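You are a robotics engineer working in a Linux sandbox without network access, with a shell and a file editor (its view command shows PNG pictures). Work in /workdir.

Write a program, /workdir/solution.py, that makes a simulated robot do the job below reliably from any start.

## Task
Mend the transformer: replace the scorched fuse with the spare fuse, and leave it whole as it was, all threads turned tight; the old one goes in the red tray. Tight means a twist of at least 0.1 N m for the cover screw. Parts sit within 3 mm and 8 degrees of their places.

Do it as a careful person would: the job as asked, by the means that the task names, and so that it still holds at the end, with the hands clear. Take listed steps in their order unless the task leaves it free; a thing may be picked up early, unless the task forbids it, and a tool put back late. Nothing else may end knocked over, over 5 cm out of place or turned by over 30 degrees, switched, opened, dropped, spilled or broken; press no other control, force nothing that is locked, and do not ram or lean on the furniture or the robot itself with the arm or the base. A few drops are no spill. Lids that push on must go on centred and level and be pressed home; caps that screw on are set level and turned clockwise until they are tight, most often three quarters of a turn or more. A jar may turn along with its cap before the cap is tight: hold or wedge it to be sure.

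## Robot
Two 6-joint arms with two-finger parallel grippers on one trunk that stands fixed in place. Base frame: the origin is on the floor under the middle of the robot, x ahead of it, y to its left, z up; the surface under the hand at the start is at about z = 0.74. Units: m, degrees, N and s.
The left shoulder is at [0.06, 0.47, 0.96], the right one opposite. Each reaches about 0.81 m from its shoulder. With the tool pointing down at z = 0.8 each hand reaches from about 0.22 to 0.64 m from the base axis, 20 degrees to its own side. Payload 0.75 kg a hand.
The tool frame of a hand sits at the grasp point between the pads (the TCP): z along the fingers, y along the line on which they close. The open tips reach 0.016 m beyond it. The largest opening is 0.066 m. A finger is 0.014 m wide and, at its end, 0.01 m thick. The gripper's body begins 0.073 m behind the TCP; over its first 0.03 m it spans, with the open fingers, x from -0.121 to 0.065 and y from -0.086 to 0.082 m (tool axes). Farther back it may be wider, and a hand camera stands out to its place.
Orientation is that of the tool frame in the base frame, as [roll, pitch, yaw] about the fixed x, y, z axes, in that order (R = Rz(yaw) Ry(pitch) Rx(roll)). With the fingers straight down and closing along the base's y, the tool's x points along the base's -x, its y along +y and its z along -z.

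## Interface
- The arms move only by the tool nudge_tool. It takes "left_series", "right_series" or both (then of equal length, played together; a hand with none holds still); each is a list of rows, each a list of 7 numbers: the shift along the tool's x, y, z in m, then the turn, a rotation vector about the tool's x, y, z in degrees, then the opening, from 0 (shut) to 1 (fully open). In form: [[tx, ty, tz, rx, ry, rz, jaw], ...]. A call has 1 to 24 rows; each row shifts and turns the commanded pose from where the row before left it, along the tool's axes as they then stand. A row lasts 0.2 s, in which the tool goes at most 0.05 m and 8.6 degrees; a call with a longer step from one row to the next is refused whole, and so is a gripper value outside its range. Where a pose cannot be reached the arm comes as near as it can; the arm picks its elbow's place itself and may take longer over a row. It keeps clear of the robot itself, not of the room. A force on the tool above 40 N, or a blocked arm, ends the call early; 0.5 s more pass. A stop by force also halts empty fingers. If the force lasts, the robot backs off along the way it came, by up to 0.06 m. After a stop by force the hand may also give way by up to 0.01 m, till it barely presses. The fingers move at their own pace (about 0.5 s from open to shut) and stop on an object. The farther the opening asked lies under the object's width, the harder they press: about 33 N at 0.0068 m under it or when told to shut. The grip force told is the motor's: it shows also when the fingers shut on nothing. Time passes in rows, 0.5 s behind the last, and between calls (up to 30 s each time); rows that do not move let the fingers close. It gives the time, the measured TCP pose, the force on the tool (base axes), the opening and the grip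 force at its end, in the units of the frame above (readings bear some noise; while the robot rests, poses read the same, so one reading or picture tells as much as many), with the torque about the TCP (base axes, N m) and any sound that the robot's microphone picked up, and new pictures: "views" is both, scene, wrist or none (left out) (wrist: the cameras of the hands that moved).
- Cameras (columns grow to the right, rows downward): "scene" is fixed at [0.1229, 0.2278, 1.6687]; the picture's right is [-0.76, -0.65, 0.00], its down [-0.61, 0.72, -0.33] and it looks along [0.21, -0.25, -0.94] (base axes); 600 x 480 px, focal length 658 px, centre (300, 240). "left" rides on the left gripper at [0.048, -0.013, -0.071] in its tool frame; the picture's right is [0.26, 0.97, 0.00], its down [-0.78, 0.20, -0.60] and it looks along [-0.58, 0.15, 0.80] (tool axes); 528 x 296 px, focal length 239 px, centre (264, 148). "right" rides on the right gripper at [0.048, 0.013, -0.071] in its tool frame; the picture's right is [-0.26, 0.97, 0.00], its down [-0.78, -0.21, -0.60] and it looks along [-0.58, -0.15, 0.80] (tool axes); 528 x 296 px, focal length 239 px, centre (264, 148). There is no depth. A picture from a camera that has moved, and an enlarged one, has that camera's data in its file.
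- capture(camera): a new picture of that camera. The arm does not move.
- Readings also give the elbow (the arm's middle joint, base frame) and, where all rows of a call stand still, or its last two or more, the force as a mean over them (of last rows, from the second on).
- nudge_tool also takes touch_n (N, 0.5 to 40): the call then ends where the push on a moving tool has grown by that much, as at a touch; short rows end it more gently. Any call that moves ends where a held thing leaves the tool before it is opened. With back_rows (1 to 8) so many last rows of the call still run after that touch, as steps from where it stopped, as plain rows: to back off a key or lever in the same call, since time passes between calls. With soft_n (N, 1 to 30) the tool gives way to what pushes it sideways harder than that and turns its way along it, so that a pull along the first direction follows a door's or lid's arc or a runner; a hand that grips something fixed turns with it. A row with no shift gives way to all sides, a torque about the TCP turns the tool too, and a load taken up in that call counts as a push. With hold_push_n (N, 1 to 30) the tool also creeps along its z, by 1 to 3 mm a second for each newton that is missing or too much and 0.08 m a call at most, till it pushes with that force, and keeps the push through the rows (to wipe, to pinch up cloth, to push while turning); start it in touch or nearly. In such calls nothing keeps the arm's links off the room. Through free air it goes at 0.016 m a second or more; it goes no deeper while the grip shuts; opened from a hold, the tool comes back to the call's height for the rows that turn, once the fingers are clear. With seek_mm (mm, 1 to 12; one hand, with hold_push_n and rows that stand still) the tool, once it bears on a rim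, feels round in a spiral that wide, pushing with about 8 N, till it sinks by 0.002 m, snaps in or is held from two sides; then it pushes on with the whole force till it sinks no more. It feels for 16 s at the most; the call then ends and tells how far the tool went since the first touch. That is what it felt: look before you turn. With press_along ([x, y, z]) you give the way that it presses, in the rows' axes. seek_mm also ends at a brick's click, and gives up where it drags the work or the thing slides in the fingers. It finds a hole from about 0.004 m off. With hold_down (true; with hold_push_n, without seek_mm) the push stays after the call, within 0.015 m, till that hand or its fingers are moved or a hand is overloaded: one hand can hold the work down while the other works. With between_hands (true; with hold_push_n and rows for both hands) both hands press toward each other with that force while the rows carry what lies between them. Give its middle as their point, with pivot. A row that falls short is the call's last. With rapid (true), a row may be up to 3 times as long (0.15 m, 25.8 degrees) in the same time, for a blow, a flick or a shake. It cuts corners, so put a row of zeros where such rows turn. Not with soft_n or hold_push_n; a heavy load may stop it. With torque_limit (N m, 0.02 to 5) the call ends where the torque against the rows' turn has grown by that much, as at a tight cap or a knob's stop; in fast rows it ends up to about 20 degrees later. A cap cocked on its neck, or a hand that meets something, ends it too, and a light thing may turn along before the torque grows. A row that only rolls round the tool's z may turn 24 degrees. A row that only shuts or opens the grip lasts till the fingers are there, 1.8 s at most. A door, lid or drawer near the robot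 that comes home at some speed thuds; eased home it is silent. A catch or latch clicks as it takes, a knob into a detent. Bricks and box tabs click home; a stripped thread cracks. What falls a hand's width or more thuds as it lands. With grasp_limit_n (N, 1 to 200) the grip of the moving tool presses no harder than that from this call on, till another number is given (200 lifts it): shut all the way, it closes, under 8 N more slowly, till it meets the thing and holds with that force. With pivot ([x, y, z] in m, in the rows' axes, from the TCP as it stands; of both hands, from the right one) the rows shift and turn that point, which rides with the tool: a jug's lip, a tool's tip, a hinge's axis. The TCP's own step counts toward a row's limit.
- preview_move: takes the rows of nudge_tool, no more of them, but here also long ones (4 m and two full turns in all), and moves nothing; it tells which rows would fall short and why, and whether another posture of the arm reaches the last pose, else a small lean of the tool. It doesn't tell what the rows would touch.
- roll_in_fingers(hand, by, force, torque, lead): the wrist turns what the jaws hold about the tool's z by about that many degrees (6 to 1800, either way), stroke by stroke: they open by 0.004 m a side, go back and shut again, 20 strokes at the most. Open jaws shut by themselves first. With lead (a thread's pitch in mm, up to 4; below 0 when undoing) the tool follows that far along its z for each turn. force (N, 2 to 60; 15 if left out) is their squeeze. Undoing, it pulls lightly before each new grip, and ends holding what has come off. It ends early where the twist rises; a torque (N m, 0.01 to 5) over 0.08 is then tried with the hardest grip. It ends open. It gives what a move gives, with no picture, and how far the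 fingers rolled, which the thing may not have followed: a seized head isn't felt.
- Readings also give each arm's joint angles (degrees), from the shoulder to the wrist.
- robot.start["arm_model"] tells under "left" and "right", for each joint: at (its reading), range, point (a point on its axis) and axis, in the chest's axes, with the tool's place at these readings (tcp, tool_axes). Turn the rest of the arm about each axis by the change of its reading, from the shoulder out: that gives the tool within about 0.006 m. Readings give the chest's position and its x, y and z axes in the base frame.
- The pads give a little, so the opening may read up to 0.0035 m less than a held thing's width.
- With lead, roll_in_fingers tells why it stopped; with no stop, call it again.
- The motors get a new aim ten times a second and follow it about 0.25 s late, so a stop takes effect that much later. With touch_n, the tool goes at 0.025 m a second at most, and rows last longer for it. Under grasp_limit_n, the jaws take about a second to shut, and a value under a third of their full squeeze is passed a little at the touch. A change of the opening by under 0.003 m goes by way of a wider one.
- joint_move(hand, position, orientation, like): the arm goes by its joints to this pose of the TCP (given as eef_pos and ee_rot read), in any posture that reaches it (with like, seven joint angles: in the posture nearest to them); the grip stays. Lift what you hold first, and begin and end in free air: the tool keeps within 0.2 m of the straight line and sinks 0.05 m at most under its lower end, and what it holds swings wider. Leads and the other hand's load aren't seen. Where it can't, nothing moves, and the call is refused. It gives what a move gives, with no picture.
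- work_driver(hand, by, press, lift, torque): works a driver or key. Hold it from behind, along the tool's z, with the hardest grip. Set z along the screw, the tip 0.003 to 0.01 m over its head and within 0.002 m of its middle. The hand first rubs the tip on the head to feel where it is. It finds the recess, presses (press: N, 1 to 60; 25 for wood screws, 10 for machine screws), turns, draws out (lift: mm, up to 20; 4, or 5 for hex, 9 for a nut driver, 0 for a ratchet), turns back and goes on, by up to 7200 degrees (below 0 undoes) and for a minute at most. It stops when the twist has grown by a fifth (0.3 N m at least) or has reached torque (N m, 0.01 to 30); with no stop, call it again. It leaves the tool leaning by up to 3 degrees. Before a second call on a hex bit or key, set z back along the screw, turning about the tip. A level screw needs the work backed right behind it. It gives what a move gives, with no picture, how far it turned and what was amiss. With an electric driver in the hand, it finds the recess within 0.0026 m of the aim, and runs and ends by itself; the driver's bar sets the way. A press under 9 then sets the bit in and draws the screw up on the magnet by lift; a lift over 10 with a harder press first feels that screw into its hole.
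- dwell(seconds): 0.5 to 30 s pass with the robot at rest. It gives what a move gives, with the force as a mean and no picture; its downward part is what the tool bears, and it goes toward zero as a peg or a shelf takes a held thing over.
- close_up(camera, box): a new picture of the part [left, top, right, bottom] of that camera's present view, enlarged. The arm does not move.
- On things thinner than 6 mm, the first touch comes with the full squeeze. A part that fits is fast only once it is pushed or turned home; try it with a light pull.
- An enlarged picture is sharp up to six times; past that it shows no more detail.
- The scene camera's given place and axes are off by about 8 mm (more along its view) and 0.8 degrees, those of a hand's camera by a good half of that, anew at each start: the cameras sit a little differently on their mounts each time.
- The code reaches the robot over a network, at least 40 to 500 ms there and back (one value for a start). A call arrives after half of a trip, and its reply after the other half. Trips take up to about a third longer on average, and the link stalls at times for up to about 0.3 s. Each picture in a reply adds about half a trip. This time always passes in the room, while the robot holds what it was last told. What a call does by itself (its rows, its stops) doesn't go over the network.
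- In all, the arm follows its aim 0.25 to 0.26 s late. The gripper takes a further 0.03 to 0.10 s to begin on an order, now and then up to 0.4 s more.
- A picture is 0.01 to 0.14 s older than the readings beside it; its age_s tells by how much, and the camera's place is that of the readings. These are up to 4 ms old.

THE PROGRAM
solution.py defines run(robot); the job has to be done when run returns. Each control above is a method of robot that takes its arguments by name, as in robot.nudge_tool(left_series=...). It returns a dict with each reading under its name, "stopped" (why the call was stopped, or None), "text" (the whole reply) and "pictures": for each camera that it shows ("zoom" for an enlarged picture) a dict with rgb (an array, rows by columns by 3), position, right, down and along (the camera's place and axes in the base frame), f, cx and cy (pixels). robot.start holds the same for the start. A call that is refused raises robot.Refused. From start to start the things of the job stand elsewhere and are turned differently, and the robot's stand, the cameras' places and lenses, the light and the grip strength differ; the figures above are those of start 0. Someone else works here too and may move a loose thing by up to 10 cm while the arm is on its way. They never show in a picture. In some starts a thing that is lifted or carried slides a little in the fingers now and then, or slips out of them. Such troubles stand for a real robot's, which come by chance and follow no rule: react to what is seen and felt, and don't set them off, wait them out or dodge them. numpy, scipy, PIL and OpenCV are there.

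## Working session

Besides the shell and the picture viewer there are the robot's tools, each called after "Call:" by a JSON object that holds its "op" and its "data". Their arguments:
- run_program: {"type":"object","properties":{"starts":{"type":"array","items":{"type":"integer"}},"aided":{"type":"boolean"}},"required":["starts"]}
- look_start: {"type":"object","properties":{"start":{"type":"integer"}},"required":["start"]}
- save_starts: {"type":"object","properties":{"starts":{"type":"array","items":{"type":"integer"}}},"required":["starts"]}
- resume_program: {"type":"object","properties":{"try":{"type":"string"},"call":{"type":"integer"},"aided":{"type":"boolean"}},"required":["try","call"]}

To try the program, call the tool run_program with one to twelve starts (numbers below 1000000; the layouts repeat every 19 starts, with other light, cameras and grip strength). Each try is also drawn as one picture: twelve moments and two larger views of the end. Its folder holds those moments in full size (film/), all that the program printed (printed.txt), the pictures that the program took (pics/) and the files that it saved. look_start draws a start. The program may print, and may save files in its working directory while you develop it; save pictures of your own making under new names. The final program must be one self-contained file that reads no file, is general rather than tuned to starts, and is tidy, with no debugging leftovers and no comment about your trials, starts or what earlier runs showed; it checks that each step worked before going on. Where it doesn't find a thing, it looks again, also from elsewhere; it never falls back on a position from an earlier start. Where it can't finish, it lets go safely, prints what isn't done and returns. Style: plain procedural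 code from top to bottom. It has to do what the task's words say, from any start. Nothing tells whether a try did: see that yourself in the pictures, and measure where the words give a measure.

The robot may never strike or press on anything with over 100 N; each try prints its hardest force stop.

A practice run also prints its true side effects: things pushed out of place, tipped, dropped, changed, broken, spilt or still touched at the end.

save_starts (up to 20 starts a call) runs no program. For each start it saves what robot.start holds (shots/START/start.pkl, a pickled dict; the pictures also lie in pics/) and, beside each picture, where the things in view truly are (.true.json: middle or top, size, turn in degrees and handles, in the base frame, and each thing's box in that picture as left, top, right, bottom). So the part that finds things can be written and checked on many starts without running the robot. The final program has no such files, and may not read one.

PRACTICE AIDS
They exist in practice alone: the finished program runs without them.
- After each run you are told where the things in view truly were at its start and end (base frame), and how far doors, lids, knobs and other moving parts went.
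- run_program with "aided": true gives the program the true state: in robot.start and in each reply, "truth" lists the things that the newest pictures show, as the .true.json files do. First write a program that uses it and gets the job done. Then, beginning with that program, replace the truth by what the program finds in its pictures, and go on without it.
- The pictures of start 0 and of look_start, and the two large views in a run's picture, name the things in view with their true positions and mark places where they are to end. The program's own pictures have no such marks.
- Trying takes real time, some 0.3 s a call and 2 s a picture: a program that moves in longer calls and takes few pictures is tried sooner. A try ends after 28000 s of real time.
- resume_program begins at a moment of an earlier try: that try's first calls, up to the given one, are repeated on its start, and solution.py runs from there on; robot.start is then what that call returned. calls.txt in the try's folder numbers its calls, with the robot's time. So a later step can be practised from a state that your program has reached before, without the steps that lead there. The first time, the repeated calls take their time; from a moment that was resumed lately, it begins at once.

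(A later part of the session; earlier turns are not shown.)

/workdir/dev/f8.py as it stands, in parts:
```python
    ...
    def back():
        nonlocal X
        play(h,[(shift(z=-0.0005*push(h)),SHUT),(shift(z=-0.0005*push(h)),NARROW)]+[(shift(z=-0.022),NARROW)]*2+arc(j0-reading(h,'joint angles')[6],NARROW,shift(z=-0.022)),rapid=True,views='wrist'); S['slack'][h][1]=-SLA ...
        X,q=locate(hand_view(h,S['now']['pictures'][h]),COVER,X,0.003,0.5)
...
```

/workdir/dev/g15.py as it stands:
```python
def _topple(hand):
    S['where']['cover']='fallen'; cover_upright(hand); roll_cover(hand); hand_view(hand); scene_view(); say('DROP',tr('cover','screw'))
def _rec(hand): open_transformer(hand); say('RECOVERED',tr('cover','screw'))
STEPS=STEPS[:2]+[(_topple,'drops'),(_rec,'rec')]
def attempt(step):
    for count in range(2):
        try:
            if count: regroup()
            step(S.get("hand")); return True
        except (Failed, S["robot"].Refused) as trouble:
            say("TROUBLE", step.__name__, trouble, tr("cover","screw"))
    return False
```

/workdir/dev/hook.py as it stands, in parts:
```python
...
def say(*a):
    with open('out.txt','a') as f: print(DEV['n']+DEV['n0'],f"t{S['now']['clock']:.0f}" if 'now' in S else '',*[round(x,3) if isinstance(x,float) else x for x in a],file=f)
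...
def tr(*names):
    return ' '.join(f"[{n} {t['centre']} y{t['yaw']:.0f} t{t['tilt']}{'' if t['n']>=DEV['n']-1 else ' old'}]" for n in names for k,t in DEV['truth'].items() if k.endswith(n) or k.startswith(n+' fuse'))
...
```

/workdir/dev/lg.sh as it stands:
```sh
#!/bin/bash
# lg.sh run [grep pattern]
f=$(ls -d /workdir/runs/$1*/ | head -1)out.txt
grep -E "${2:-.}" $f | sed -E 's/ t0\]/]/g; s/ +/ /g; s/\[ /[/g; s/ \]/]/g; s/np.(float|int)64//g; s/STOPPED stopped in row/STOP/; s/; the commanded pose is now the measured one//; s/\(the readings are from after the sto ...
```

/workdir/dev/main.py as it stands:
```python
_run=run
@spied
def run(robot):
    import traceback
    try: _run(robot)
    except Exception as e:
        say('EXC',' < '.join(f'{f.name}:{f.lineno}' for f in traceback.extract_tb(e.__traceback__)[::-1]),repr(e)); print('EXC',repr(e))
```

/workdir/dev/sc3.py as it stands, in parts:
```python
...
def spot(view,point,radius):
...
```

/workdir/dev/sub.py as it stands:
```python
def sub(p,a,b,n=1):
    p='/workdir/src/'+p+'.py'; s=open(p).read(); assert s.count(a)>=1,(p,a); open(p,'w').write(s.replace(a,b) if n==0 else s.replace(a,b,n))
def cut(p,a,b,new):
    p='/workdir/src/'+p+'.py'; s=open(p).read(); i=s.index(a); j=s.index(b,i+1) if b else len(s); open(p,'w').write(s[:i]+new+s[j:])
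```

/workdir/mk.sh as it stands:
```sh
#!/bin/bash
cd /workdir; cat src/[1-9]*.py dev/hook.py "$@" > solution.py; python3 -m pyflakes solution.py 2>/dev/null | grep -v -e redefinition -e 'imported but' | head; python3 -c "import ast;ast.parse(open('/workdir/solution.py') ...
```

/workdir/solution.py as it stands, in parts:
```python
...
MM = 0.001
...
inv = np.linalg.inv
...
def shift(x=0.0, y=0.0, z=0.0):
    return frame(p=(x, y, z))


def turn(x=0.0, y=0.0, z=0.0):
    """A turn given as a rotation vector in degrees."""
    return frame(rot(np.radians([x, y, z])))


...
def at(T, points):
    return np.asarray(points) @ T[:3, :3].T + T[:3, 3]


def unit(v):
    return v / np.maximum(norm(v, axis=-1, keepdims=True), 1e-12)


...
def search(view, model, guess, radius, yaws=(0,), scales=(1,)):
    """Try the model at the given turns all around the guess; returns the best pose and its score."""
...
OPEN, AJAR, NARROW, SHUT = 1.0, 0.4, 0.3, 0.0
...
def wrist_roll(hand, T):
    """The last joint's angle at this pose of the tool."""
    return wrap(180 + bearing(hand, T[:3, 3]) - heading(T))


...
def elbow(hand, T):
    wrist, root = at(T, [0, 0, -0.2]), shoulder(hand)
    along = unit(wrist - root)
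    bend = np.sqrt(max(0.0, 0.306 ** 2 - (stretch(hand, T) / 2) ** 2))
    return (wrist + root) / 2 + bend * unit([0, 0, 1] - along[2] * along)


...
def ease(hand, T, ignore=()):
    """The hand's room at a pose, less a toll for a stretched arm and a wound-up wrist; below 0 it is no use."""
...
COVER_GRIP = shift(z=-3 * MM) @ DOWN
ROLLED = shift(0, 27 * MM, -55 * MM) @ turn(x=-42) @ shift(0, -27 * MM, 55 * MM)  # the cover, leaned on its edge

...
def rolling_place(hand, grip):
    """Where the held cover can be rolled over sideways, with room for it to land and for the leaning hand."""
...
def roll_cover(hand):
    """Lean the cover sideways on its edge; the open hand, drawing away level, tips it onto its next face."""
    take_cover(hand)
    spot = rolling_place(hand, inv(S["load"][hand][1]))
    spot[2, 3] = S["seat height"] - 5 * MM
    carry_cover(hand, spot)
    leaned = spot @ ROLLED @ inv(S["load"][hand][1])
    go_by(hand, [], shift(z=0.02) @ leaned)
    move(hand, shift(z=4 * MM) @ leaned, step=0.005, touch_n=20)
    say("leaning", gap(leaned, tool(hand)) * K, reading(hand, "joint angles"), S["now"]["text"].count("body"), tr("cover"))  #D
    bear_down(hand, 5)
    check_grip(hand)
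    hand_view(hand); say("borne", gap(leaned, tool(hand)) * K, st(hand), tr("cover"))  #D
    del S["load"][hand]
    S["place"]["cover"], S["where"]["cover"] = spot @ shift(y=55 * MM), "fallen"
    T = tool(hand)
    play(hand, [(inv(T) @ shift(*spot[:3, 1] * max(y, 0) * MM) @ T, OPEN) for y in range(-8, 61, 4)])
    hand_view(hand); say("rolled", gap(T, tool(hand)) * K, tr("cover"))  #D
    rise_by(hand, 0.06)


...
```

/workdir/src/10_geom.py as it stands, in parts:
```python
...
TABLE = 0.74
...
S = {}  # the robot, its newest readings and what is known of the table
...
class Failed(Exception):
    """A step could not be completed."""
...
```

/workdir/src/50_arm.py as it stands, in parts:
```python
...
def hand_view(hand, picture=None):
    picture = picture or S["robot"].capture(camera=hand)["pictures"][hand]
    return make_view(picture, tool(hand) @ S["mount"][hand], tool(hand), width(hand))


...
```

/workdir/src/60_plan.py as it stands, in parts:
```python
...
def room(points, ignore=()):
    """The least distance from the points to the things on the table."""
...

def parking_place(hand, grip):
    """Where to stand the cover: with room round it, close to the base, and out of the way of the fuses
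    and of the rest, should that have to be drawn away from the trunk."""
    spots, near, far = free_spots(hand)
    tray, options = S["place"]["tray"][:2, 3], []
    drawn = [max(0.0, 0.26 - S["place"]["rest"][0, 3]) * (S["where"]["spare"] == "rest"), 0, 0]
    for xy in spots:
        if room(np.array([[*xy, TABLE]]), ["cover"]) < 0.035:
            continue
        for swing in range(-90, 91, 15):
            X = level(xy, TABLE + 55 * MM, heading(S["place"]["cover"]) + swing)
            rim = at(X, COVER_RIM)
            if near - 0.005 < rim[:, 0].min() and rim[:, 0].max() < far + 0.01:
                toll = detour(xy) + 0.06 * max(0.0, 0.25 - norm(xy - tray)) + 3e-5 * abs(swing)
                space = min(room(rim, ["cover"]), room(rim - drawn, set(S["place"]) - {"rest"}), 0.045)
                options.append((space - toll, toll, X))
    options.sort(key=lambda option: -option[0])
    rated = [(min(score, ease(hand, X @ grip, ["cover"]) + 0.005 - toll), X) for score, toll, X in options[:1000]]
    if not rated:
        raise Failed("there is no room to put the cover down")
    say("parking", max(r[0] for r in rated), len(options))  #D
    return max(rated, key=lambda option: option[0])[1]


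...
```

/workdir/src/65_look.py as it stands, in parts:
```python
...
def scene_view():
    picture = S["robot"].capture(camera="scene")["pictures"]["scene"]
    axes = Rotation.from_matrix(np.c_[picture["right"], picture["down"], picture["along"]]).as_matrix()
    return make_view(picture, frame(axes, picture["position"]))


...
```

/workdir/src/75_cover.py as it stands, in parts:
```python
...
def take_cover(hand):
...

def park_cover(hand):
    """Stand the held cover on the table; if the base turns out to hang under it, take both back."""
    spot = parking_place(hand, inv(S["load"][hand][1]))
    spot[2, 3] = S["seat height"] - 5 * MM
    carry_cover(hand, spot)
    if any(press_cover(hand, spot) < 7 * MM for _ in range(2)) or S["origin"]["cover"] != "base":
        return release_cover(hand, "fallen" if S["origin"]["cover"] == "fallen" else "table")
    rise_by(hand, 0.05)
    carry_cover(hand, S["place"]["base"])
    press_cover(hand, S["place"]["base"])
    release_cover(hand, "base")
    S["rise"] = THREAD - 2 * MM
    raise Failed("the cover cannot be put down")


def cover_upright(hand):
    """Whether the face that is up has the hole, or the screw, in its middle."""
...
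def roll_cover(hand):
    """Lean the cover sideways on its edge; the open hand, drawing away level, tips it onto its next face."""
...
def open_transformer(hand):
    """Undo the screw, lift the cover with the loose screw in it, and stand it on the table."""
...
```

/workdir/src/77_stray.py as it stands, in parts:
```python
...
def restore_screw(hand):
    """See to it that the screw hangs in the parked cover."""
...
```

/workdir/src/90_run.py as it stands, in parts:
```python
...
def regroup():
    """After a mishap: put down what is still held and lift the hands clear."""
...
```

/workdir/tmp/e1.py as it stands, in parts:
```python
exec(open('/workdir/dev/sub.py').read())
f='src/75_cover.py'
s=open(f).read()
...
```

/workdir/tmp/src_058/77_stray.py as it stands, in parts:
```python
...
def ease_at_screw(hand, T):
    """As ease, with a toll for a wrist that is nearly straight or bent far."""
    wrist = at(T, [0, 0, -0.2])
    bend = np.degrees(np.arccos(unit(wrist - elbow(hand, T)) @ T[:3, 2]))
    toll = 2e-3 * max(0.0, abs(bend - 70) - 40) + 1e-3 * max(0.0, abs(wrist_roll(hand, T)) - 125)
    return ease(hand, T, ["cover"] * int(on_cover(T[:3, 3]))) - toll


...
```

Call:
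{"op": "run_program", "data": {"starts": [154,31,30,36], "aided": true}}

```text
start 154: the program ran to its end; ended at 607 s after 379 calls; force stops 0; side effects: none; picture: runs/067_start154/film.png
truly, at the start (base frame, m): transformer base middle [0.3, -0.183, 0.768], turned -86.0 degrees; blue transformer cover middle [0.299, -0.169, 0.772], turned -86.0 degrees; spare fuse middle [0.225, 0.092, 0.764], turned -90.0 degrees; cover screw middle [0.299, -0.169, 0.796], turned -86.0 degrees; red tray top [0.357, -0.023, 0.744], turned -18.0 degrees; red tray middle [0.357, -0.023, 0.752], turned -18.0 degrees; orange screwdriver middle [0.432, -0.26, 0.85], turned -77.0 degrees; wooden fuse rest middle [0.225, 0.074, 0.751], turned -90.0 degrees; wooden tool stand middle [0.431, -0.255, 0.773], turned -71.0 degrees; transformer leaflet middle [0.662, -0.046, 0.873], turned -88.0 degrees
truly, at the end (base frame, m): transformer base middle [0.301, -0.183, 0.768], turned -85.0 degrees; blue transformer cover middle [0.283, -0.354, 0.767], turned -160.0 degrees; spare fuse middle [0.225, 0.092, 0.764], turned -90.0 degrees; cover screw middle [0.272, -0.339, 0.748], turned 19.0 degrees; scorched fuse middle [0.303, -0.205, 0.772], turned -85.0 degrees; red tray top [0.357, -0.023, 0.744], turned -18.0 degrees; orange screwdriver middle [0.432, -0.26, 0.85], turned -77.0 degrees; wooden tool stand middle [0.431, -0.255, 0.773], turned -71.0 degrees; wooden fuse rest middle [0.225, 0.074, 0.751], turned -90.0 degrees; brown mailer right inner wall middle [0.295, 0.681, 0.741], turned to 0.0 degrees (shut 90.0, open 0.0)
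truly, parts that move: brown mailer right inner wall turns from 90 (shut) to 0 (open) degrees: 0 at the start, 0 to 0 on the way, 0 at the end

start 31: the program ran to its end; ended at 1124 s after 637 calls; force stops 1, the hardest at 40 N; side effects: none; picture: runs/067_start31/film.png
truly, at the start (base frame, m): blue transformer cover middle [0.24, -0.211, 0.772], turned -82.0 degrees; spare fuse middle [0.319, 0.141, 0.764], turned -111.0 degrees; red tray top [0.351, -0.036, 0.744], turned -117.0 degrees; red tray middle [0.351, -0.036, 0.752], turned -117.0 degrees; orange screwdriver middle [0.404, -0.3, 0.85], turned -73.0 degrees; wooden fuse rest middle [0.313, 0.124, 0.751], turned -111.0 degrees; wooden tool stand middle [0.402, -0.295, 0.773], turned -67.0 degrees; transformer leaflet middle [0.609, -0.085, 0.873], turned -93.0 degrees
truly, at the end (base frame, m): transformer base middle [0.244, -0.223, 0.768], turned -81.0 degrees; blue transformer cover middle [0.335, -0.448, 0.767], turned 95.0 degrees; spare fuse middle [0.319, 0.141, 0.764], turned -111.0 degrees; cover screw middle [0.438, -0.433, 0.748], turned -119.0 degrees; scorched fuse middle [0.248, -0.246, 0.772], turned -81.0 degrees; red tray top [0.351, -0.036, 0.744], turned -117.0 degrees; orange screwdriver middle [0.404, -0.3, 0.85], turned -73.0 degrees; wooden tool stand middle [0.402, -0.295, 0.773], turned -67.0 degrees; wooden fuse rest middle [0.313, 0.124, 0.751], turned -111.0 degrees
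Not done: rec

start 30: the program ran to its end; ended at 453 s after 214 calls; force stops 0; side effects: none; picture: runs/067_start30/film.png
truly, at the start (base frame, m): transformer base middle [0.451, -0.101, 0.768], turned -116.0 degrees; blue transformer cover middle [0.457, -0.089, 0.772], turned -116.0 degrees; spare fuse middle [0.34, 0.084, 0.764], turned -98.0 degrees; cover screw middle [0.457, -0.089, 0.796], turned -116.0 degrees; red tray top [0.321, -0.056, 0.744], turned 91.0 degrees; orange screwdriver middle [0.464, -0.275, 0.85], turned -129.0 degrees; wooden tool stand middle [0.467, -0.271, 0.773], turned -123.0 degrees; wooden fuse rest middle [0.339, 0.066, 0.751], turned -98.0 degrees; red tray middle [0.321, -0.056, 0.752], turned 91.0 degrees; transformer leaflet middle [0.695, -0.025, 0.873], turned -73.0 degrees
truly, at the end (base frame, m): transformer base middle [0.447, -0.104, 0.768], turned -117.0 degrees; blue transformer cover middle [0.317, -0.234, 0.767], turned -80.0 degrees; spare fuse middle [0.34, 0.084, 0.764], turned -98.0 degrees; cover screw middle [0.317, -0.233, 0.791], turned 29.0 degrees; scorched fuse middle [0.436, -0.124, 0.772], turned -117.0 degrees; red tray top [0.321, -0.056, 0.744], turned 91.0 degrees; orange screwdriver middle [0.464, -0.275, 0.85], turned -129.0 degrees; wooden tool stand middle [0.467, -0.271, 0.773], turned -123.0 degrees; red tray middle [0.321, -0.056, 0.752], turned 91.0 degrees; wooden fuse rest middle [0.339, 0.066, 0.751], turned -98.0 degrees

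start 36: the program ran to its end; ended at 622 s after 345 calls; force stops 0; side effects: none; picture: runs/067_start36/film.png
truly, at the start (base frame, m): transformer base middle [0.27, -0.075, 0.768], turned -117.0 degrees; blue transformer cover middle [0.276, -0.062, 0.772], turned -117.0 degrees; spare fuse middle [0.239, 0.098, 0.764], turned -83.0 degrees; cover screw middle [0.276, -0.062, 0.796], turned -117.0 degrees; red tray top [0.338, 0.14, 0.744], turned -108.0 degrees; orange screwdriver middle [0.281, -0.327, 0.85], turned -64.0 degrees; wooden fuse rest middle [0.242, 0.081, 0.751], turned -83.0 degrees; red tray middle [0.338, 0.14, 0.752], turned -108.0 degrees; wooden tool stand middle [0.279, -0.323, 0.773], turned -58.0 degrees; transformer leaflet middle [0.619, -0.046, 0.873], turned -75.0 degrees
truly, at the end (base frame, m): transformer base middle [0.264, -0.079, 0.768], turned -118.0 degrees; blue transformer cover middle [0.355, -0.126, 0.767], turned -119.0 degrees; spare fuse middle [0.239, 0.098, 0.764], turned -83.0 degrees; cover screw middle [0.37, -0.077, 0.748], turned 71.0 degrees; scorched fuse middle [0.254, -0.099, 0.772], turned -118.0 degrees; red tray top [0.338, 0.14, 0.744], turned -108.0 degrees; orange screwdriver middle [0.281, -0.327, 0.85], turned -64.0 degrees; wooden tool stand middle [0.279, -0.323, 0.773], turned -58.0 degrees; red tray middle [0.338, 0.14, 0.752], turned -108.0 degrees; wooden fuse rest middle [0.242, 0.081, 0.751], turned -83.0 degrees; cream cord switch middle [0.42, 0.6, 0.748], turned -20.0 degrees
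```

```bash
cd /workdir && for s in 154 36 30 31; do echo == $s; dev/lg.sh 067_start$s 'upright|rolled|borne|TROUBLE|STOP|RECOV|EXC' 150 | sed -E 's/\[screw[^]]*\][^]]*\]//; s/F=.*w=[0-9.]+//' | head -16; done; dev/lg.sh 067_start30 'leaning|rolling' 170 | head -2
```

```text
== 154
220 t361 upright .793 .0 [cover [.289, -.358, .767] y-129] 
244 t403 borne [2.18 -1.3 1.55 -2.21 1.28 .75]  [cover [.309, -.433, .779] y-161 t43]
246 t408 rolled [-23.87 56.42 -.66 1.37 -.27 -.83] [cover [.301, -.412, .767] y-161 t90]
254 t414 upright .0 .0 [cover [.301, -.412, .767] y-161 t90] 
278 t457 borne [1.46 -2.38 1.68 -2.24 1.35 1.1]  [cover [.31, -.434, .779] y-160 t133]
280 t461 rolled [-22.81 54.34 .07 .57 -.71 -.83] [cover [.3, -.406, .767] y-160 t180]
286 t468 upright .0 .096 [cover [.3, -.406, .767] y-160 t180] 
310 t504 borne [-.1 -.28 .12 -1.87 1.14 .25]  [cover [.305, -.431, .779] y-161 t138]
312 t509 rolled [-22.31 53.55 -1.67 .39 -.05 -.23] [cover [.292, -.394, .767] y-161 t90]
318 t515 upright .0 .0 [cover [.292, -.394, .767] y-161 t90] 
341 t553 borne [.56 -2.23 1.9 -1.96 1.33 1.21]  [cover [.31, -.433, .779] y-160 t47]
343 t558 rolled [-22.8 56.2 -.9 .61 -.58 -.82] [cover [.3, -.407, .767] y-159]
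349 t565 upright .235 .0 [cover [.3, -.407, .767] y-159] 
376 t602 RECOVERED [cover [.283, -.354, .767] y-160] 
== 36
159 t304 upright .78 .0 [cover [.358, -.124, .767] y-118] 
185 t350 borne [.76 -.29 1.4 -.33 -.56 -.45]  [cover [.365, -.175, .779] y-179 t42]
187 t355 rolled [.07 58.81 -2.57 .04 .59 .13] [cover [.365, -.152, .767] y-180 t90]
195 t363 upright .0 .0 [cover [.365, -.152, .767] y-180 t90] 
218 t405 borne [1.46 1.23 1.54 .12 -.97 -.59]  [cover [.369, -.175, .779] y-180 t132]
220 t410 rolled [-2.3 57.32 -3.72 -.66 1.08 .81] [cover [.368, -.144, .767] y-179 t180]
226 t418 upright .0 .067 [cover [.368, -.144, .767] y-179 t180] 
249 t458 borne [2.07 .23 5. .1 -.17 .16]  [cover [.367, -.179, .778] y-178 t138]
251 t464 rolled [-.92 57.52 -2.94 -.27 .58 -.07] [cover [.365, -.14, .769] y-178 t94]
257 t472 upright .0 .0 [cover [.365, -.14, .769] y-178 t94] 
279 t509 borne [.7 -.15 1.89 -.62 -.46 -.57]  [cover [.345, -.176, .779] y161 t50]
281 t513 rolled [17.04 42.07 -1.85 .32 .5 .33] [cover [.343, -.177, .767] y158 t90]
287 t521 upright .0 .0 [cover [.343, -.177, .767] y158 t90 old] 
310 t562 borne [1.63 .07 1.99 -.14 -.63 -.56]  [cover [.343, -.177, .767] y158 t90 old]
312 t568 rolled [-.61 57.31 -3.25 -.25 .58 .32] [cover [.369, -.143, .767] y-179]
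318 t575 upright .235 .0 [cover [.369, -.143, .767] y-179] 
== 30
150 t326 upright .65 .0 [cover [.314, -.234, .767] y-103] 
175 t387 borne [8.11 9.61 17.54 -12.57 5.61 -2.63]  [cover [.35, -.205, .791] y-19 t28]
177 t390 rolled [-2.5 -5.29 -3.1 -1.04 .07 1.11] [cover [.353, -.193, .767] y-19]
187 t402 upright .693 .0 [cover [.353, -.193, .767] y-19] 
211 t446 RECOVERED [cover [.317, -.234, .767] y-80] 
== 31
38 t82 STOP 3 (right hand): the force on the tool passed its limit at 40 N 
231 t410 upright .762 .0 [cover [.301, -.439, .767] y-171] 
254 t454 borne [.48 -.06 2.73 .33 -.16 .44]  [cover [.339, -.45, .782] y98 t43]
256 t459 rolled [59.02 8.49 -4.38 -.46 -.28 -.43] [cover [.36, -.444, .767] y97 t90]
264 t467 upright .0 .0 [cover [.36, -.444, .767] y97 t90] 
286 t505 borne [1.3 .03 2.7 .34 .05 .25]  [cover [.339, -.453, .782] y98 t133]
288 t510 rolled [58.7 7.66 -2.4 -.59 -.11 -.53] [cover [.365, -.448, .767] y98 t180]
294 t517 upright .0 .169 [cover [.365, -.448, .767] y98 t180] 
330 t588 borne [.89 1.08 2.47 .69 -.2 .57]  [cover [.326, -.437, .781] y59 t137]
332 t592 rolled [52.08 -29.12 -4.61 -.12 .19 -.72] [cover [.361, -.456, .767] y58 t90]
338 t600 upright .0 .0 [cover [.361, -.456, .767] y58 t90] 
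359 t641 borne [.92 .02 3.13 .25 -.22 -.04]  [cover [.324, -.44, .782] y58 t48]
361 t646 rolled [51.5 -27.42 -3.6 .16 -.09 -.31] [cover [.323, -.437, .767] y57 t90]
367 t653 upright .0 .0 [cover [.323, -.437, .767] y57 t90] 
389 t696 borne [.92 -.68 3.02 .4 -.14 .52]  [cover [.339, -.454, .782] y98 t48]
391 t701 rolled [58.5 8.47 -4.1 -.71 -.03 -.23] [cover [.337, -.453, .767] y95 t90]
164 t343 rolling place .017 [.36 -.18 .8] 160.0 -116.384
173 t385 leaning [8.01 10.29 21.38 -12.45 5.04 -1.88] [33.4, 13.1, .0, 131.2, 53.1, 20.5, -174.1] 0 [cover [.35, -.204, .795] y-19 t29]
```

```bash
cd /workdir && python3 - <<'E'
import sys,re; sys.path.insert(0,'dev')
from sub import *
sub('60_plan','turn(x=-42)','turn(x=-48)')
sub('60_plan','''    """As ease, with a toll for a wrist that is nearly straight or bent far."""
    bend = np.degrees(np.arccos(unit(at(T, [0, 0, -0.2]) - elbow(hand, T)) @ T[:3, 2]))
    toll = 2e-3 * max(0.0, abs(bend - 70) - 40) + 1e-3 * max(0.0, abs(wrist_roll(hand, T)) - 110)
    return ease(hand, T, ignore) - toll
''','''    """As ease, with a toll for a wrist that is nearly straight, bent far or wound up."""
    x, y, z = unit(at(inv(T), elbow(hand, T)) + [0, 0, 0.2])
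    bend, roll = np.degrees([np.arccos(-z), np.arctan2(y, x)])
    return ease(hand, T, ignore) - 2e-3 * max(0.0, abs(bend - 70) - 40) - 1e-3 * max(0.0, abs(roll) - 135)
''')
sub('75_cover','''shift(*spot[:3, 1] * max(y, 0) * MM) @ T, OPEN) for y in range(-8, 61, 4)])''','''shift(*spot[:3, 1] * y * MM) @ T, OPEN) for y in range(4, 65, 4)])''')
E
./mk.sh dev/g15.py dev/main.py; python3 - <<'E'
import re
s=open('/workdir/solution.py').read()
print(re.search(r'def rolling_place.*?\n\n\n',s,re.S).group(0))
E
dev/lg.sh 067_start36 'TROUBLE|STOP|RECOV' 250;  dev/lg.sh 067_start31 'TROUBLE|STOP|RECOV' 200; cat src/77_stray.py | sed -n '1,100p'
```

```text
def rolling_place(hand, grip):
    """Where the held cover can be rolled over sideways, with room for it to land and for the leaning hand."""
    spots, near, far = free_spots(hand)

    def rating(X):
        body = at(X @ ROLLED @ grip, BODY)
        swept = np.r_[at(X, COVER_RIM), at(X @ shift(y=0.06), COVER_RIM), body[body[:, 2] < TABLE + 0.05]]
        inside = min(swept[:, 0].min() - near + 0.04, far + 0.04 - swept[:, 0].max(), 0.55 - abs(swept[:, 1]).max())
        space = min(inside, room(swept, ["cover"]), ease(hand, X @ grip, ["cover"]))
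        return min(space, ease_leaning(hand, X @ ROLLED @ grip, ["cover"])) - detour(X[:2, 3])

    X = max((level(xy, TABLE + 55 * MM, yaw) for xy in spots[::3] for yaw in range(0, 360, 20)), key=rating)
    say("rolling place", rating(X), X[:3, 3], heading(X), wrist_roll(hand, X @ grip))  #D
    if rating(X) < -0.025:
        raise Failed("there is no room to roll the cover over")
    return X



342 t616 RECOVERED [cover [.355, -.126, .767] y-119] [screw [.37, -.077, .748] y71 t180]
38 t82 STOP 3 (right hand): the force on the tool passed its limit at 40 N 
452 t808 TROUBLE _rec the cover does not come upright [cover [.329, -.44, .767] y57 t90] [screw [.437, -.433, .748] y-119 t180 old]
634 t1117 TROUBLE _rec the cover does not come upright [cover [.335, -.448, .767] y95 t90] [screw [.438, -.433, .748] y-119 t180]
# ---------------------------------------------------------------- a screw that has fallen out of the cover

# Its pose is a level frame on the surface under its head, with x away from the shaft.
LYING, SLANT = 76, 38  # degrees: its axis from the vertical when on its side, and the hand's lean to take it so
RESTING = {LYING: 5.8 * MM, 0: 14 * MM, 180: 2 * MM}  # the height of the head's middle for each tilt it may rest at


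def on_cover(point):
    return point[2] > S["place"]["cover"][2, 3] - 0.028


def bare(view, point):
    """Where the view shows the surface of the point: the cover's top, or the table with nothing on it."""
    mask = np.zeros_like(view["hidden"])
    if on_cover(point):
        fill_hull(mask, project(view, at(S["place"]["cover"], corners(-62, 62, -24, 24, 0, 8) * MM)))
        return (mask > 0) & (view["hidden"] == 0)
    for name, X in S["place"].items():
        for x0, x1, half, top in BOXES[name]:
            fill_hull(mask, project(view, at(level(X[:2, 3], TABLE, heading(X)), corners(x0, x1, -half, half, 0, top))))
    return (mask | view["hidden"]) == 0


def without_hole(view):
    """The view with the cover's dark hole painted over."""
    near = shape_mask(view, S["place"]["cover"], [dict(points=prism(6.5, 0, 0) * MM)]) > 0
    light = view["traits"][..., 1]
    if not near.any():
        return view
    dark = near & (light < 0.6 * np.percentile(light[near], 70))
    hole = cv2.dilate(dark.astype(np.uint8), np.ones((7, 7), np.uint8))
    picture = dict(view, rgb=cv2.inpaint(np.ascontiguousarray(view["rgb"], np.uint8), hole, 3, cv2.INPAINT_TELEA))
    return dict(make_view(picture, view["camera"]), hidden=view["hidden"], tool=view["tool"])


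def match_screw(view, detail, centre, floor, scale):
    """Try the screw's outline round a pixel, in every way that it may rest: sharp edges, smooth ground outside
    and fine detail all over the inside. scale: pixels to a millimetre. Returns the score, the tilt and the pose."""
    grid = np.arange(-4.4, 4.5, 0.4) * scale
    offsets, best = np.array([(u, v) for u in grid for v in grid]), (-9.0,)
    for tilt, yaw in [(0, 0), (180, 0)] + [(LYING, yaw) for yaw in range(0, 360, 10)]:
        model, middle = placed(SCREW, turn(y=tilt)), at(turn(y=tilt), [0, 0, -4 * MM])
        for z in floor + RESTING[tilt] + np.array([-0.03, 0, 0.03]) * view["f"] / scale * MM:
            X = shift(*ground(view, centre, z + middle[2])) @ turn(z=yaw) @ shift(*-middle)
            points, normals, _ = contours(view, X, model, scale, everywhere=True)
            uv, near, far = project(view, at(X, points)) + offsets[:, None], max(1, 0.35 * scale), 1.8 * scale
            edge = contrast(*(sample(view["traits"], uv + d * normals) for d in (-near, near)), np.zeros(2))
            inside, outside = (sample(detail, uv + d * normals) for d in (-far, far))
            score = (np.minimum(edge / 0.12, 1) + 0.15 * inside - 1.2 * outside).mean(1)
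            if score.max() > best[0]:
                head = ground(view, project(view, X[:3, 3]) + offsets[score.argmax()], z)
                best = (score.max(), tilt, level(head, z, yaw), model)
    score, tilt, X, model = best
    core = cv2.erode(shape_mask(view, X, model), np.ones((int(2 * scale) + 1,) * 2, np.uint8)) > 0
    return score * (core.any() and np.percentile(detail[core], 25) > 0.3), tilt, X @ shift(z=-RESTING[tilt])


def spot_screw(view, point, radius):
    """The best match for the screw among the patches of fine detail near a point of its surface."""
    view = without_hole(view) if on_cover(point) else view
    scale = view["f"] / at(inv(view["camera"]), point)[2] * MM

    def blur(image, mm):
        return cv2.GaussianBlur(image, (0, 0), max(0.7, mm * scale))

    light = np.log(blur(view["rgb"].astype(np.float32).mean(2), 0.18) + 25)
    detail = blur(np.minimum(abs(light - blur(light, 0.6)) / 0.05, 1) * ~colour_mask(view, "red"), 0.4)
    pixel = np.dstack(np.indices(detail.shape)[::-1])
    patch = blur(detail, 3.5) - 1.3 * blur(detail, 9)
    patch *= bare(view, point) & (norm(pixel - project(view, point), axis=2) < radius / MM * scale)
    matches = [(0.0, 0, None)]
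    while patch.max() > 0.08 and len(matches) < 4:
        centre = pixel.reshape(-1, 2)[patch.argmax()]
        patch *= norm(pixel - centre, axis=2) > 12 * scale
        matches.append(match_screw(view, detail, centre, point[2], scale))
    best = max(matches, key=lambda match: match[0])  #D
    say("spot", best[0], best[1], best[2] if best[2] is None else (best[2][:3, 3] * 1e3, round(heading(best[2]))), tr("screw"))  #D
    if best[2] is not None: note(model=placed(SCREW, shift(z=RESTING[best[1]]) @ turn(y=best[1])), X=best[2], point=point, radius=radius, place=dict(S["place"]))  #D
    return max(matches, key=lambda match: match[0])


def screw_grip(pitch=0):
    """The fingertips across the head, just above the surface."""
    return shift(z=RESTING[LYING]) @ DOWN @ turn(y=-pitch) @ shift(-3.5 * MM, 0, -(10.7 + 0.07 * abs(pitch)) * MM)


def ease_at_screw(hand, T):
    return ease_leaning(hand, T, ["cover"] * int(on_cover(T[:3, 3])))


def eye_screw(hand, point):
    """A close look at the screw near a point of its surface."""
    if on_cover(point):
        point = np.r_[point[:2], pinpoint(hand, "cover", COVER, 0.03, square_up=True)[2, 3]]
    return spot_screw(close_view(hand, point, 0.06), point, 0.025)


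def find_screw(hand):
    """Look over the cover's top, then over the table round the cover and the base. Returns the tilt and the pose."""
    cover, base = (S["place"][name][:3, 3] for name in ("cover", "base"))
```

```bash
cd /workdir && cat src/77_stray.py | sed -n '100,122p;176,208p'
```

```text
    cover, base = (S["place"][name][:3, 3] for name in ("cover", "base"))
    far = free_spots(hand)[2] + 0.02
    grid = np.array([(x, y, cover[2] - 55 * MM) for x in np.arange(0.23, far + 0.06, 0.06)
                     for y in np.arange(-0.6, 0.6, 0.08)])
    away = np.minimum(norm((grid - cover)[:, :2], axis=1), norm((grid - base)[:, :2], axis=1))
    for point in [cover, *grid[np.argsort(away)[:(away < 0.2).sum()]]]:
        pose = past_trunk(viewpoint(hand, np.minimum(point, [far, 1, 1])), point)
        if ease(hand, pose) > -0.02:
            travel(hand, pose, OPEN)
            if on_cover(point):
                point = pinpoint(hand, "cover", COVER, 0.03)[:3, 3]
            score, _, X = spot_screw(close_view(hand, point, 0.11), point, 0.07)
            if score > 0.35:
                pose = max((shift(*X[:3, 3] + [0, 0, 0.065]) @ turn(z=yaw) @ screw_grip() for yaw in range(0, 360, 30)),
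                           key=lambda T: ease_at_screw(hand, T))
                if ease_at_screw(hand, pose) > 0:
                    travel(hand, pose, OPEN)
                    score, tilt, X = eye_screw(hand, X[:3, 3])
                    if score > 0.35:
                        return tilt, X
    raise Failed("cannot find the cover screw")



    def tip():
        return at(inv(S["place"]["cover"]) @ tool(hand) @ held, [0, 0, -RESTING[0]])

    yaw = max(range(0, 360, 15),
              key=lambda a: ease_at_screw(hand, S["place"]["cover"] @ turn(z=a) @ shift(z=0.006) @ inv(held)))
    say("insert", yaw, ease_at_screw(hand, aim(0)), wrist_roll(hand, aim(0)))  #D
    travel(hand, aim(0.03))
    pinpoint(hand, "cover", COVER, 0.04, square_up=True)
    for feel in ({}, dict(seek_mm=4), dict(seek_mm=4)):
        settle(hand, aim(6 * MM))
        cover = pinpoint(hand, "cover", COVER, 0.005, square_up=True)
        offset = find_head(hand, cover, tip()[2] + 12 * MM, True)[2] - tip()[:2]
        held[:3, 3] += tool(hand)[:3, :3].T @ cover[:3, :2] @ offset
        sink(hand, aim(2 * MM), 0.6 * MM)
        say("over hole", offset * 1e3, tip() * 1e3, st(hand), tr("screw", "cover"))  #D
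        bear_down(hand, 8, **feel)
        say([l[:200] for l in S["now"]["text"].split("\n") if "touch" in l or "felt" in l])  #D
        pinpoint(hand, "cover", COVER, 0.015)
        say("sought", tip() * 1e3, st(hand), tr("screw", "cover"))  #D
        if tip()[2] < -2 * MM:
            return


def set_screw_down(hand):
    if S["jaw"][hand] == SHUT and width(hand) > 2 * MM:
        bear_down(hand, 15)
    play(hand, [(STILL, max(S["jaw"][hand], opening)) for opening in (0.2, NARROW, AJAR)])
    rise_by(hand, 0.04)


def restore_screw(hand):
    """See to it that the screw hangs in the parked cover."""
```

```bash
cd /workdir && python3 - <<'E'
import sys,re; sys.path.insert(0,'dev')
from sub import *
sub('60_plan','def parking_place(hand, grip):','def parking_place(hand, grip, ignore):')
sub('60_plan','''if room(np.array([[*xy, TABLE]]), ["cover"]) < 0.035:''','''if room(np.array([[*xy, TABLE]]), ignore) < 0.035:''')
sub('60_plan','''space = min(room(rim, ["cover"]), room(rim - drawn''','''space = min(room(rim, ignore), room(rim - drawn''')
sub('75_cover','''def park_cover(hand):
    """Stand the held cover on the table; if the base turns out to hang under it, take both back."""
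    spot = parking_place(hand, inv(S["load"][hand][1]))''','''def park_cover(hand, elsewhere=False):
    """Stand the held cover on the table; if the base turns out to hang under it, take both back."""
    spot = parking_place(hand, inv(S["load"][hand][1]), [] if elsewhere else ["cover"])''')
sub('77_stray','''    raise Failed("cannot find the cover screw")''','''    take_cover(hand)  # the screw may be under it
    park_cover(hand, elsewhere=True)
    raise Failed("cannot find the cover screw")''')
E
cat > dev/g15.py <<'E'
def _topple(hand):
    S['where']['cover']='fallen'; S['screw in doubt']=True; cover_upright(hand); roll_cover(hand); hand_view(hand); scene_view(); say('DROP',tr('cover','screw'))
def _rec(hand): open_transformer(hand); say('RECOVERED',tr('cover','screw'))
def _scr(hand): restore_screw(hand); say('RESTORED',tr('cover','screw'))
STEPS=STEPS[:2]+[(_topple,'drops'),(_rec,'rec'),(_scr,'screw')]
def attempt(step):
    for count in range(3 if step is not _rec else 1):
        try:
            if count: regroup()
            step(S.get("hand")); return True
        except (Failed, S["robot"].Refused) as trouble:
            say("TROUBLE", step.__name__, trouble, tr("cover","screw"))
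    return False
E
./mk.sh dev/g15.py dev/main.py
```

```text
(no output)
```

Call:
{"op": "run_program", "data": {"starts": [31,30,36,28], "aided": true}}

```text
start 31: the program ran to its end; ended at 526 s after 311 calls; force stops 1, the hardest at 55 N; side effects: none; picture: runs/068_start31/film.png
truly, at the start (base frame, m): blue transformer cover middle [0.24, -0.211, 0.772], turned -82.0 degrees; spare fuse middle [0.319, 0.141, 0.764], turned -111.0 degrees; red tray top [0.351, -0.036, 0.744], turned -117.0 degrees; red tray middle [0.351, -0.036, 0.752], turned -117.0 degrees; orange screwdriver middle [0.404, -0.3, 0.85], turned -73.0 degrees; wooden fuse rest middle [0.313, 0.124, 0.751], turned -111.0 degrees; wooden tool stand middle [0.402, -0.295, 0.773], turned -67.0 degrees; transformer leaflet middle [0.609, -0.085, 0.873], turned -93.0 degrees
truly, at the end (base frame, m): transformer base middle [0.247, -0.221, 0.768], turned -84.0 degrees; blue transformer cover middle [0.305, -0.426, 0.767], turned -75.0 degrees; spare fuse middle [0.319, 0.141, 0.764], turned -111.0 degrees; cover screw middle [0.304, -0.426, 0.791], turned -172.0 degrees; scorched fuse middle [0.249, -0.244, 0.772], turned -84.0 degrees; red tray top [0.351, -0.036, 0.744], turned -117.0 degrees; orange screwdriver middle [0.404, -0.3, 0.85], turned -73.0 degrees; wooden tool stand middle [0.402, -0.295, 0.773], turned -67.0 degrees; wooden fuse rest middle [0.313, 0.124, 0.751], turned -111.0 degrees

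start 30: the program ran to its end; ended at 410 s after 197 calls; force stops 0; side effects: none; picture: runs/068_start30/film.png
truly, at the start (base frame, m): transformer base middle [0.451, -0.101, 0.768], turned -116.0 degrees; blue transformer cover middle [0.457, -0.089, 0.772], turned -116.0 degrees; spare fuse middle [0.34, 0.084, 0.764], turned -98.0 degrees; cover screw middle [0.457, -0.089, 0.796], turned -116.0 degrees; red tray top [0.321, -0.056, 0.744], turned 91.0 degrees; orange screwdriver middle [0.464, -0.275, 0.85], turned -129.0 degrees; wooden tool stand middle [0.467, -0.271, 0.773], turned -123.0 degrees; wooden fuse rest middle [0.339, 0.066, 0.751], turned -98.0 degrees; red tray middle [0.321, -0.056, 0.752], turned 91.0 degrees; transformer leaflet middle [0.695, -0.025, 0.873], turned -73.0 degrees
truly, at the end (base frame, m): transformer base middle [0.44, -0.104, 0.768], turned -121.0 degrees; blue transformer cover middle [0.33, -0.218, 0.767], turned -56.0 degrees; spare fuse middle [0.34, 0.084, 0.764], turned -98.0 degrees; cover screw middle [0.331, -0.218, 0.791], turned 53.0 degrees; scorched fuse middle [0.429, -0.124, 0.772], turned -121.0 degrees; red tray top [0.321, -0.056, 0.744], turned 91.0 degrees; orange screwdriver middle [0.464, -0.275, 0.85], turned -129.0 degrees; wooden tool stand middle [0.467, -0.271, 0.773], turned -123.0 degrees; wooden fuse rest middle [0.339, 0.066, 0.751], turned -98.0 degrees; red tray middle [0.321, -0.056, 0.752], turned 91.0 degrees
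Not done: rec; screw

start 36: the program ran to its end; ended at 1085 s after 579 calls; force stops 0; side effects: none; picture: runs/068_start36/film.png
truly, at the start (base frame, m): transformer base middle [0.27, -0.075, 0.768], turned -117.0 degrees; blue transformer cover middle [0.276, -0.062, 0.772], turned -117.0 degrees; spare fuse middle [0.239, 0.098, 0.764], turned -83.0 degrees; cover screw middle [0.276, -0.062, 0.796], turned -117.0 degrees; red tray top [0.338, 0.14, 0.744], turned -108.0 degrees; orange screwdriver middle [0.281, -0.327, 0.85], turned -64.0 degrees; wooden fuse rest middle [0.242, 0.081, 0.751], turned -83.0 degrees; red tray middle [0.338, 0.14, 0.752], turned -108.0 degrees; wooden tool stand middle [0.279, -0.323, 0.773], turned -58.0 degrees; transformer leaflet middle [0.619, -0.046, 0.873], turned -75.0 degrees
truly, at the end (base frame, m): transformer base middle [0.265, -0.079, 0.768], turned -117.0 degrees; blue transformer cover middle [0.386, -0.471, 0.767], turned -103.0 degrees; spare fuse middle [0.239, 0.098, 0.764], turned -83.0 degrees; cover screw middle [0.387, -0.472, 0.791], turned 166.0 degrees; scorched fuse middle [0.254, -0.099, 0.772], turned -117.0 degrees; red tray top [0.338, 0.14, 0.744], turned -108.0 degrees; orange screwdriver middle [0.281, -0.327, 0.85], turned -64.0 degrees; wooden tool stand middle [0.279, -0.323, 0.773], turned -58.0 degrees; red tray middle [0.338, 0.14, 0.752], turned -108.0 degrees; wooden fuse rest middle [0.242, 0.081, 0.751], turned -83.0 degrees; cream cord switch middle [0.42, 0.6, 0.748], turned -20.0 degrees

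start 28: the program ran to its end; ended at 1006 s after 529 calls; force stops 4, the hardest at 51 N; side effects: none; picture: runs/068_start28/film.png
truly, at the start (base frame, m): transformer base middle [0.314, -0.186, 0.768], turned -79.0 degrees; blue transformer cover middle [0.312, -0.172, 0.772], turned -79.0 degrees; spare fuse middle [0.265, 0.098, 0.764], turned -105.0 degrees; cover screw middle [0.312, -0.172, 0.796], turned -79.0 degrees; red tray top [0.404, 0.005, 0.744], turned -35.0 degrees; orange screwdriver middle [0.291, -0.383, 0.85], turned -68.0 degrees; wooden tool stand middle [0.289, -0.378, 0.773], turned -62.0 degrees; red tray middle [0.404, 0.005, 0.752], turned -35.0 degrees; wooden fuse rest middle [0.261, 0.08, 0.751], turned -105.0 degrees; transformer leaflet middle [0.659, -0.128, 0.873], turned -82.0 degrees
truly, at the end (base frame, m): transformer base middle [0.313, -0.187, 0.768], turned -79.0 degrees; blue transformer cover middle [0.392, -0.446, 0.767], turned -164.0 degrees; spare fuse middle [0.265, 0.098, 0.764], turned -105.0 degrees; cover screw middle [0.378, -0.307, 0.744], turned -56.0 degrees; scorched fuse middle [0.318, -0.209, 0.772], turned -79.0 degrees; red tray top [0.404, 0.005, 0.744], turned -35.0 degrees; orange screwdriver middle [0.277, -0.388, 0.85], turned -77.0 degrees; wooden tool stand middle [0.278, -0.382, 0.773], turned -72.0 degrees; wooden fuse rest middle [0.261, 0.08, 0.751], turned -105.0 degrees
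Not done: screw
```

```bash
cd /workdir && for s in 31 30 36 28; do echo == $s; dev/lg.sh 068_start$s 'rolled|rolling|TROUBLE|STOP|RECOV|RESTO|EXC' 130 | sed -E 's/rolled \[[^]]*\]/rolled/; s/\(right hand\): the force.*/force/' | head -22; done; dev/lg.sh 068_start30 'leaning|borne' 190 | head -3;  dev/lg.sh 068_start31 '.' 130 | grep -B3 STOP | head -5
```

```text
== 31
65 t112 STOP 1 force
65 t112 TROUBLE open_transformer the right arm was stopped on its way: stopped in row 1 force
245 t403 rolling place .004 [.29 -.36 .8] 160.0 -135.921
256 t439 rolled [cover [.285, -.367, .767] y-30]
302 t507 RECOVERED [cover [.305, -.426, .767] y-75] [screw [.304, -.426, .791] y-172]
308 t518 RESTORED [cover [.305, -.426, .767] y-75] [screw [.304, -.426, .791] y-172]
== 30
157 t317 rolling place .017 [.36 -.18 .8] 160.0 -115.924
168 t358 rolled [cover [.348, -.195, .767] y-20]
194 t404 STOP 18 (right hand): the held thing left the tool
194 t404 TROUBLE _rec the right arm was stopped on its way: stopped in row 18 (right hand): the held thing left the tool [cover [.
== 36
176 t306 rolling place .0 [.37 -.2 .8] .0 41.187
187 t339 rolled [cover [.374, -.152, .767] y-179 t90]
209 t362 rolling place .001 [.33 -.2 .8] -20.0 64.962
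220 t390 rolled [cover [.354, -.152, .767] y162 t180]
240 t412 rolling place .0 [.37 -.2 .8] .0 40.888
251 t439 rolled [cover [.377, -.141, .767] y-179 t90]
271 t462 rolling place .0 [.37 -.2 .8] .0 40.839
282 t490 rolled [cover [.379, -.145, .767] y-177]
315 t539 RECOVERED [cover [.357, -.126, .767] y-118] [screw [.373, -.088, .748] y74 t180]
404 t730 TROUBLE _scr cannot find the cover screw [cover [.381, -.458, .767] y-103] [screw [.373, -.088, .748] y74 t180]
446 t819 TROUBLE _scr the fingers missed the cover screw [cover [.381, -.458, .767] y-103] [screw [.373, -.09, .748] y76 t180]
576 t1078 RESTORED [cover [.386, -.471, .767] y-103] [screw [.387, -.472, .791] y166]
== 28
172 t294 rolling place .004 [.41 -.41 .8] .0 9.6
183 t332 rolled [cover [.402, -.357, .767] y-177 t90]
205 t354 rolling place .004 [.41 -.41 .8] .0 9.957
216 t391 rolled [cover [.405, -.354, .767] y-179 t180]
235 t411 rolling place .004 [.41 -.41 .8] .0 10.216
246 t443 rolled [cover [.401, -.342, .767] y-179 t90]
266 t465 rolling place .004 [.41 -.41 .8] .0 9.694
277 t501 rolled [cover [.404, -.347, .767] y-178]
307 t546 RECOVERED [cover [.404, -.293, .767] y-118] [screw [.39, -.284, .744] y138 t76]
361 t655 STOP 2 force
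364 t658 STOP 2 force
365 t659 STOP 2 force
366 t660 STOP 2 force
372 t668 TROUBLE _scr the fingers missed the cover screw [cover [.413, -.28, .767] y-119] [screw [.393, -.285, .744] y147 t76]
473 t870 TROUBLE _scr cannot find the cover screw [cover [.392, -.446, .767] y-164] [screw [.393, -.285, .744] y147 t76]
526 t1001 TROUBLE _scr the fingers missed the cover screw [cover [.392, -.446, .767] y-164] [screw [.378, -.307, .744] y-56 t76]
164 t354 leaning [9.99 12.9 21.83 -18.21 7.16 -1.8] [33.5, 14.3, .0, 130.6, 53.1, 20.4, -174.1] 0 [cover [.35, -.206, .795] y-18 t29]
166 t356 borne [8.69 12.01 17.8 -18.62 7.5 -1.66] F=[-3.2, -2.0, 2.1] Tz=0.04 w=53.5 [cover [.349, -.207, .791] y-18 t28]
61 t106 drawn [4.2 1.35 .99 -.54 1.14 .83] F=[-19.5, -13.1, 25.4] Tz=-.01 w=9.6 
62 t107 drawn [5.41 1.74 1.46 -.74 1.43 .95] F=[-21.1, -15.4, 29.6] Tz=-.21 w=9.6 
64 t110 travel right [.26 -.25 .84] z .86 room .023
65 t112 STOP 1 (right hand): the force on the tool passed its limit at 55 N 
```

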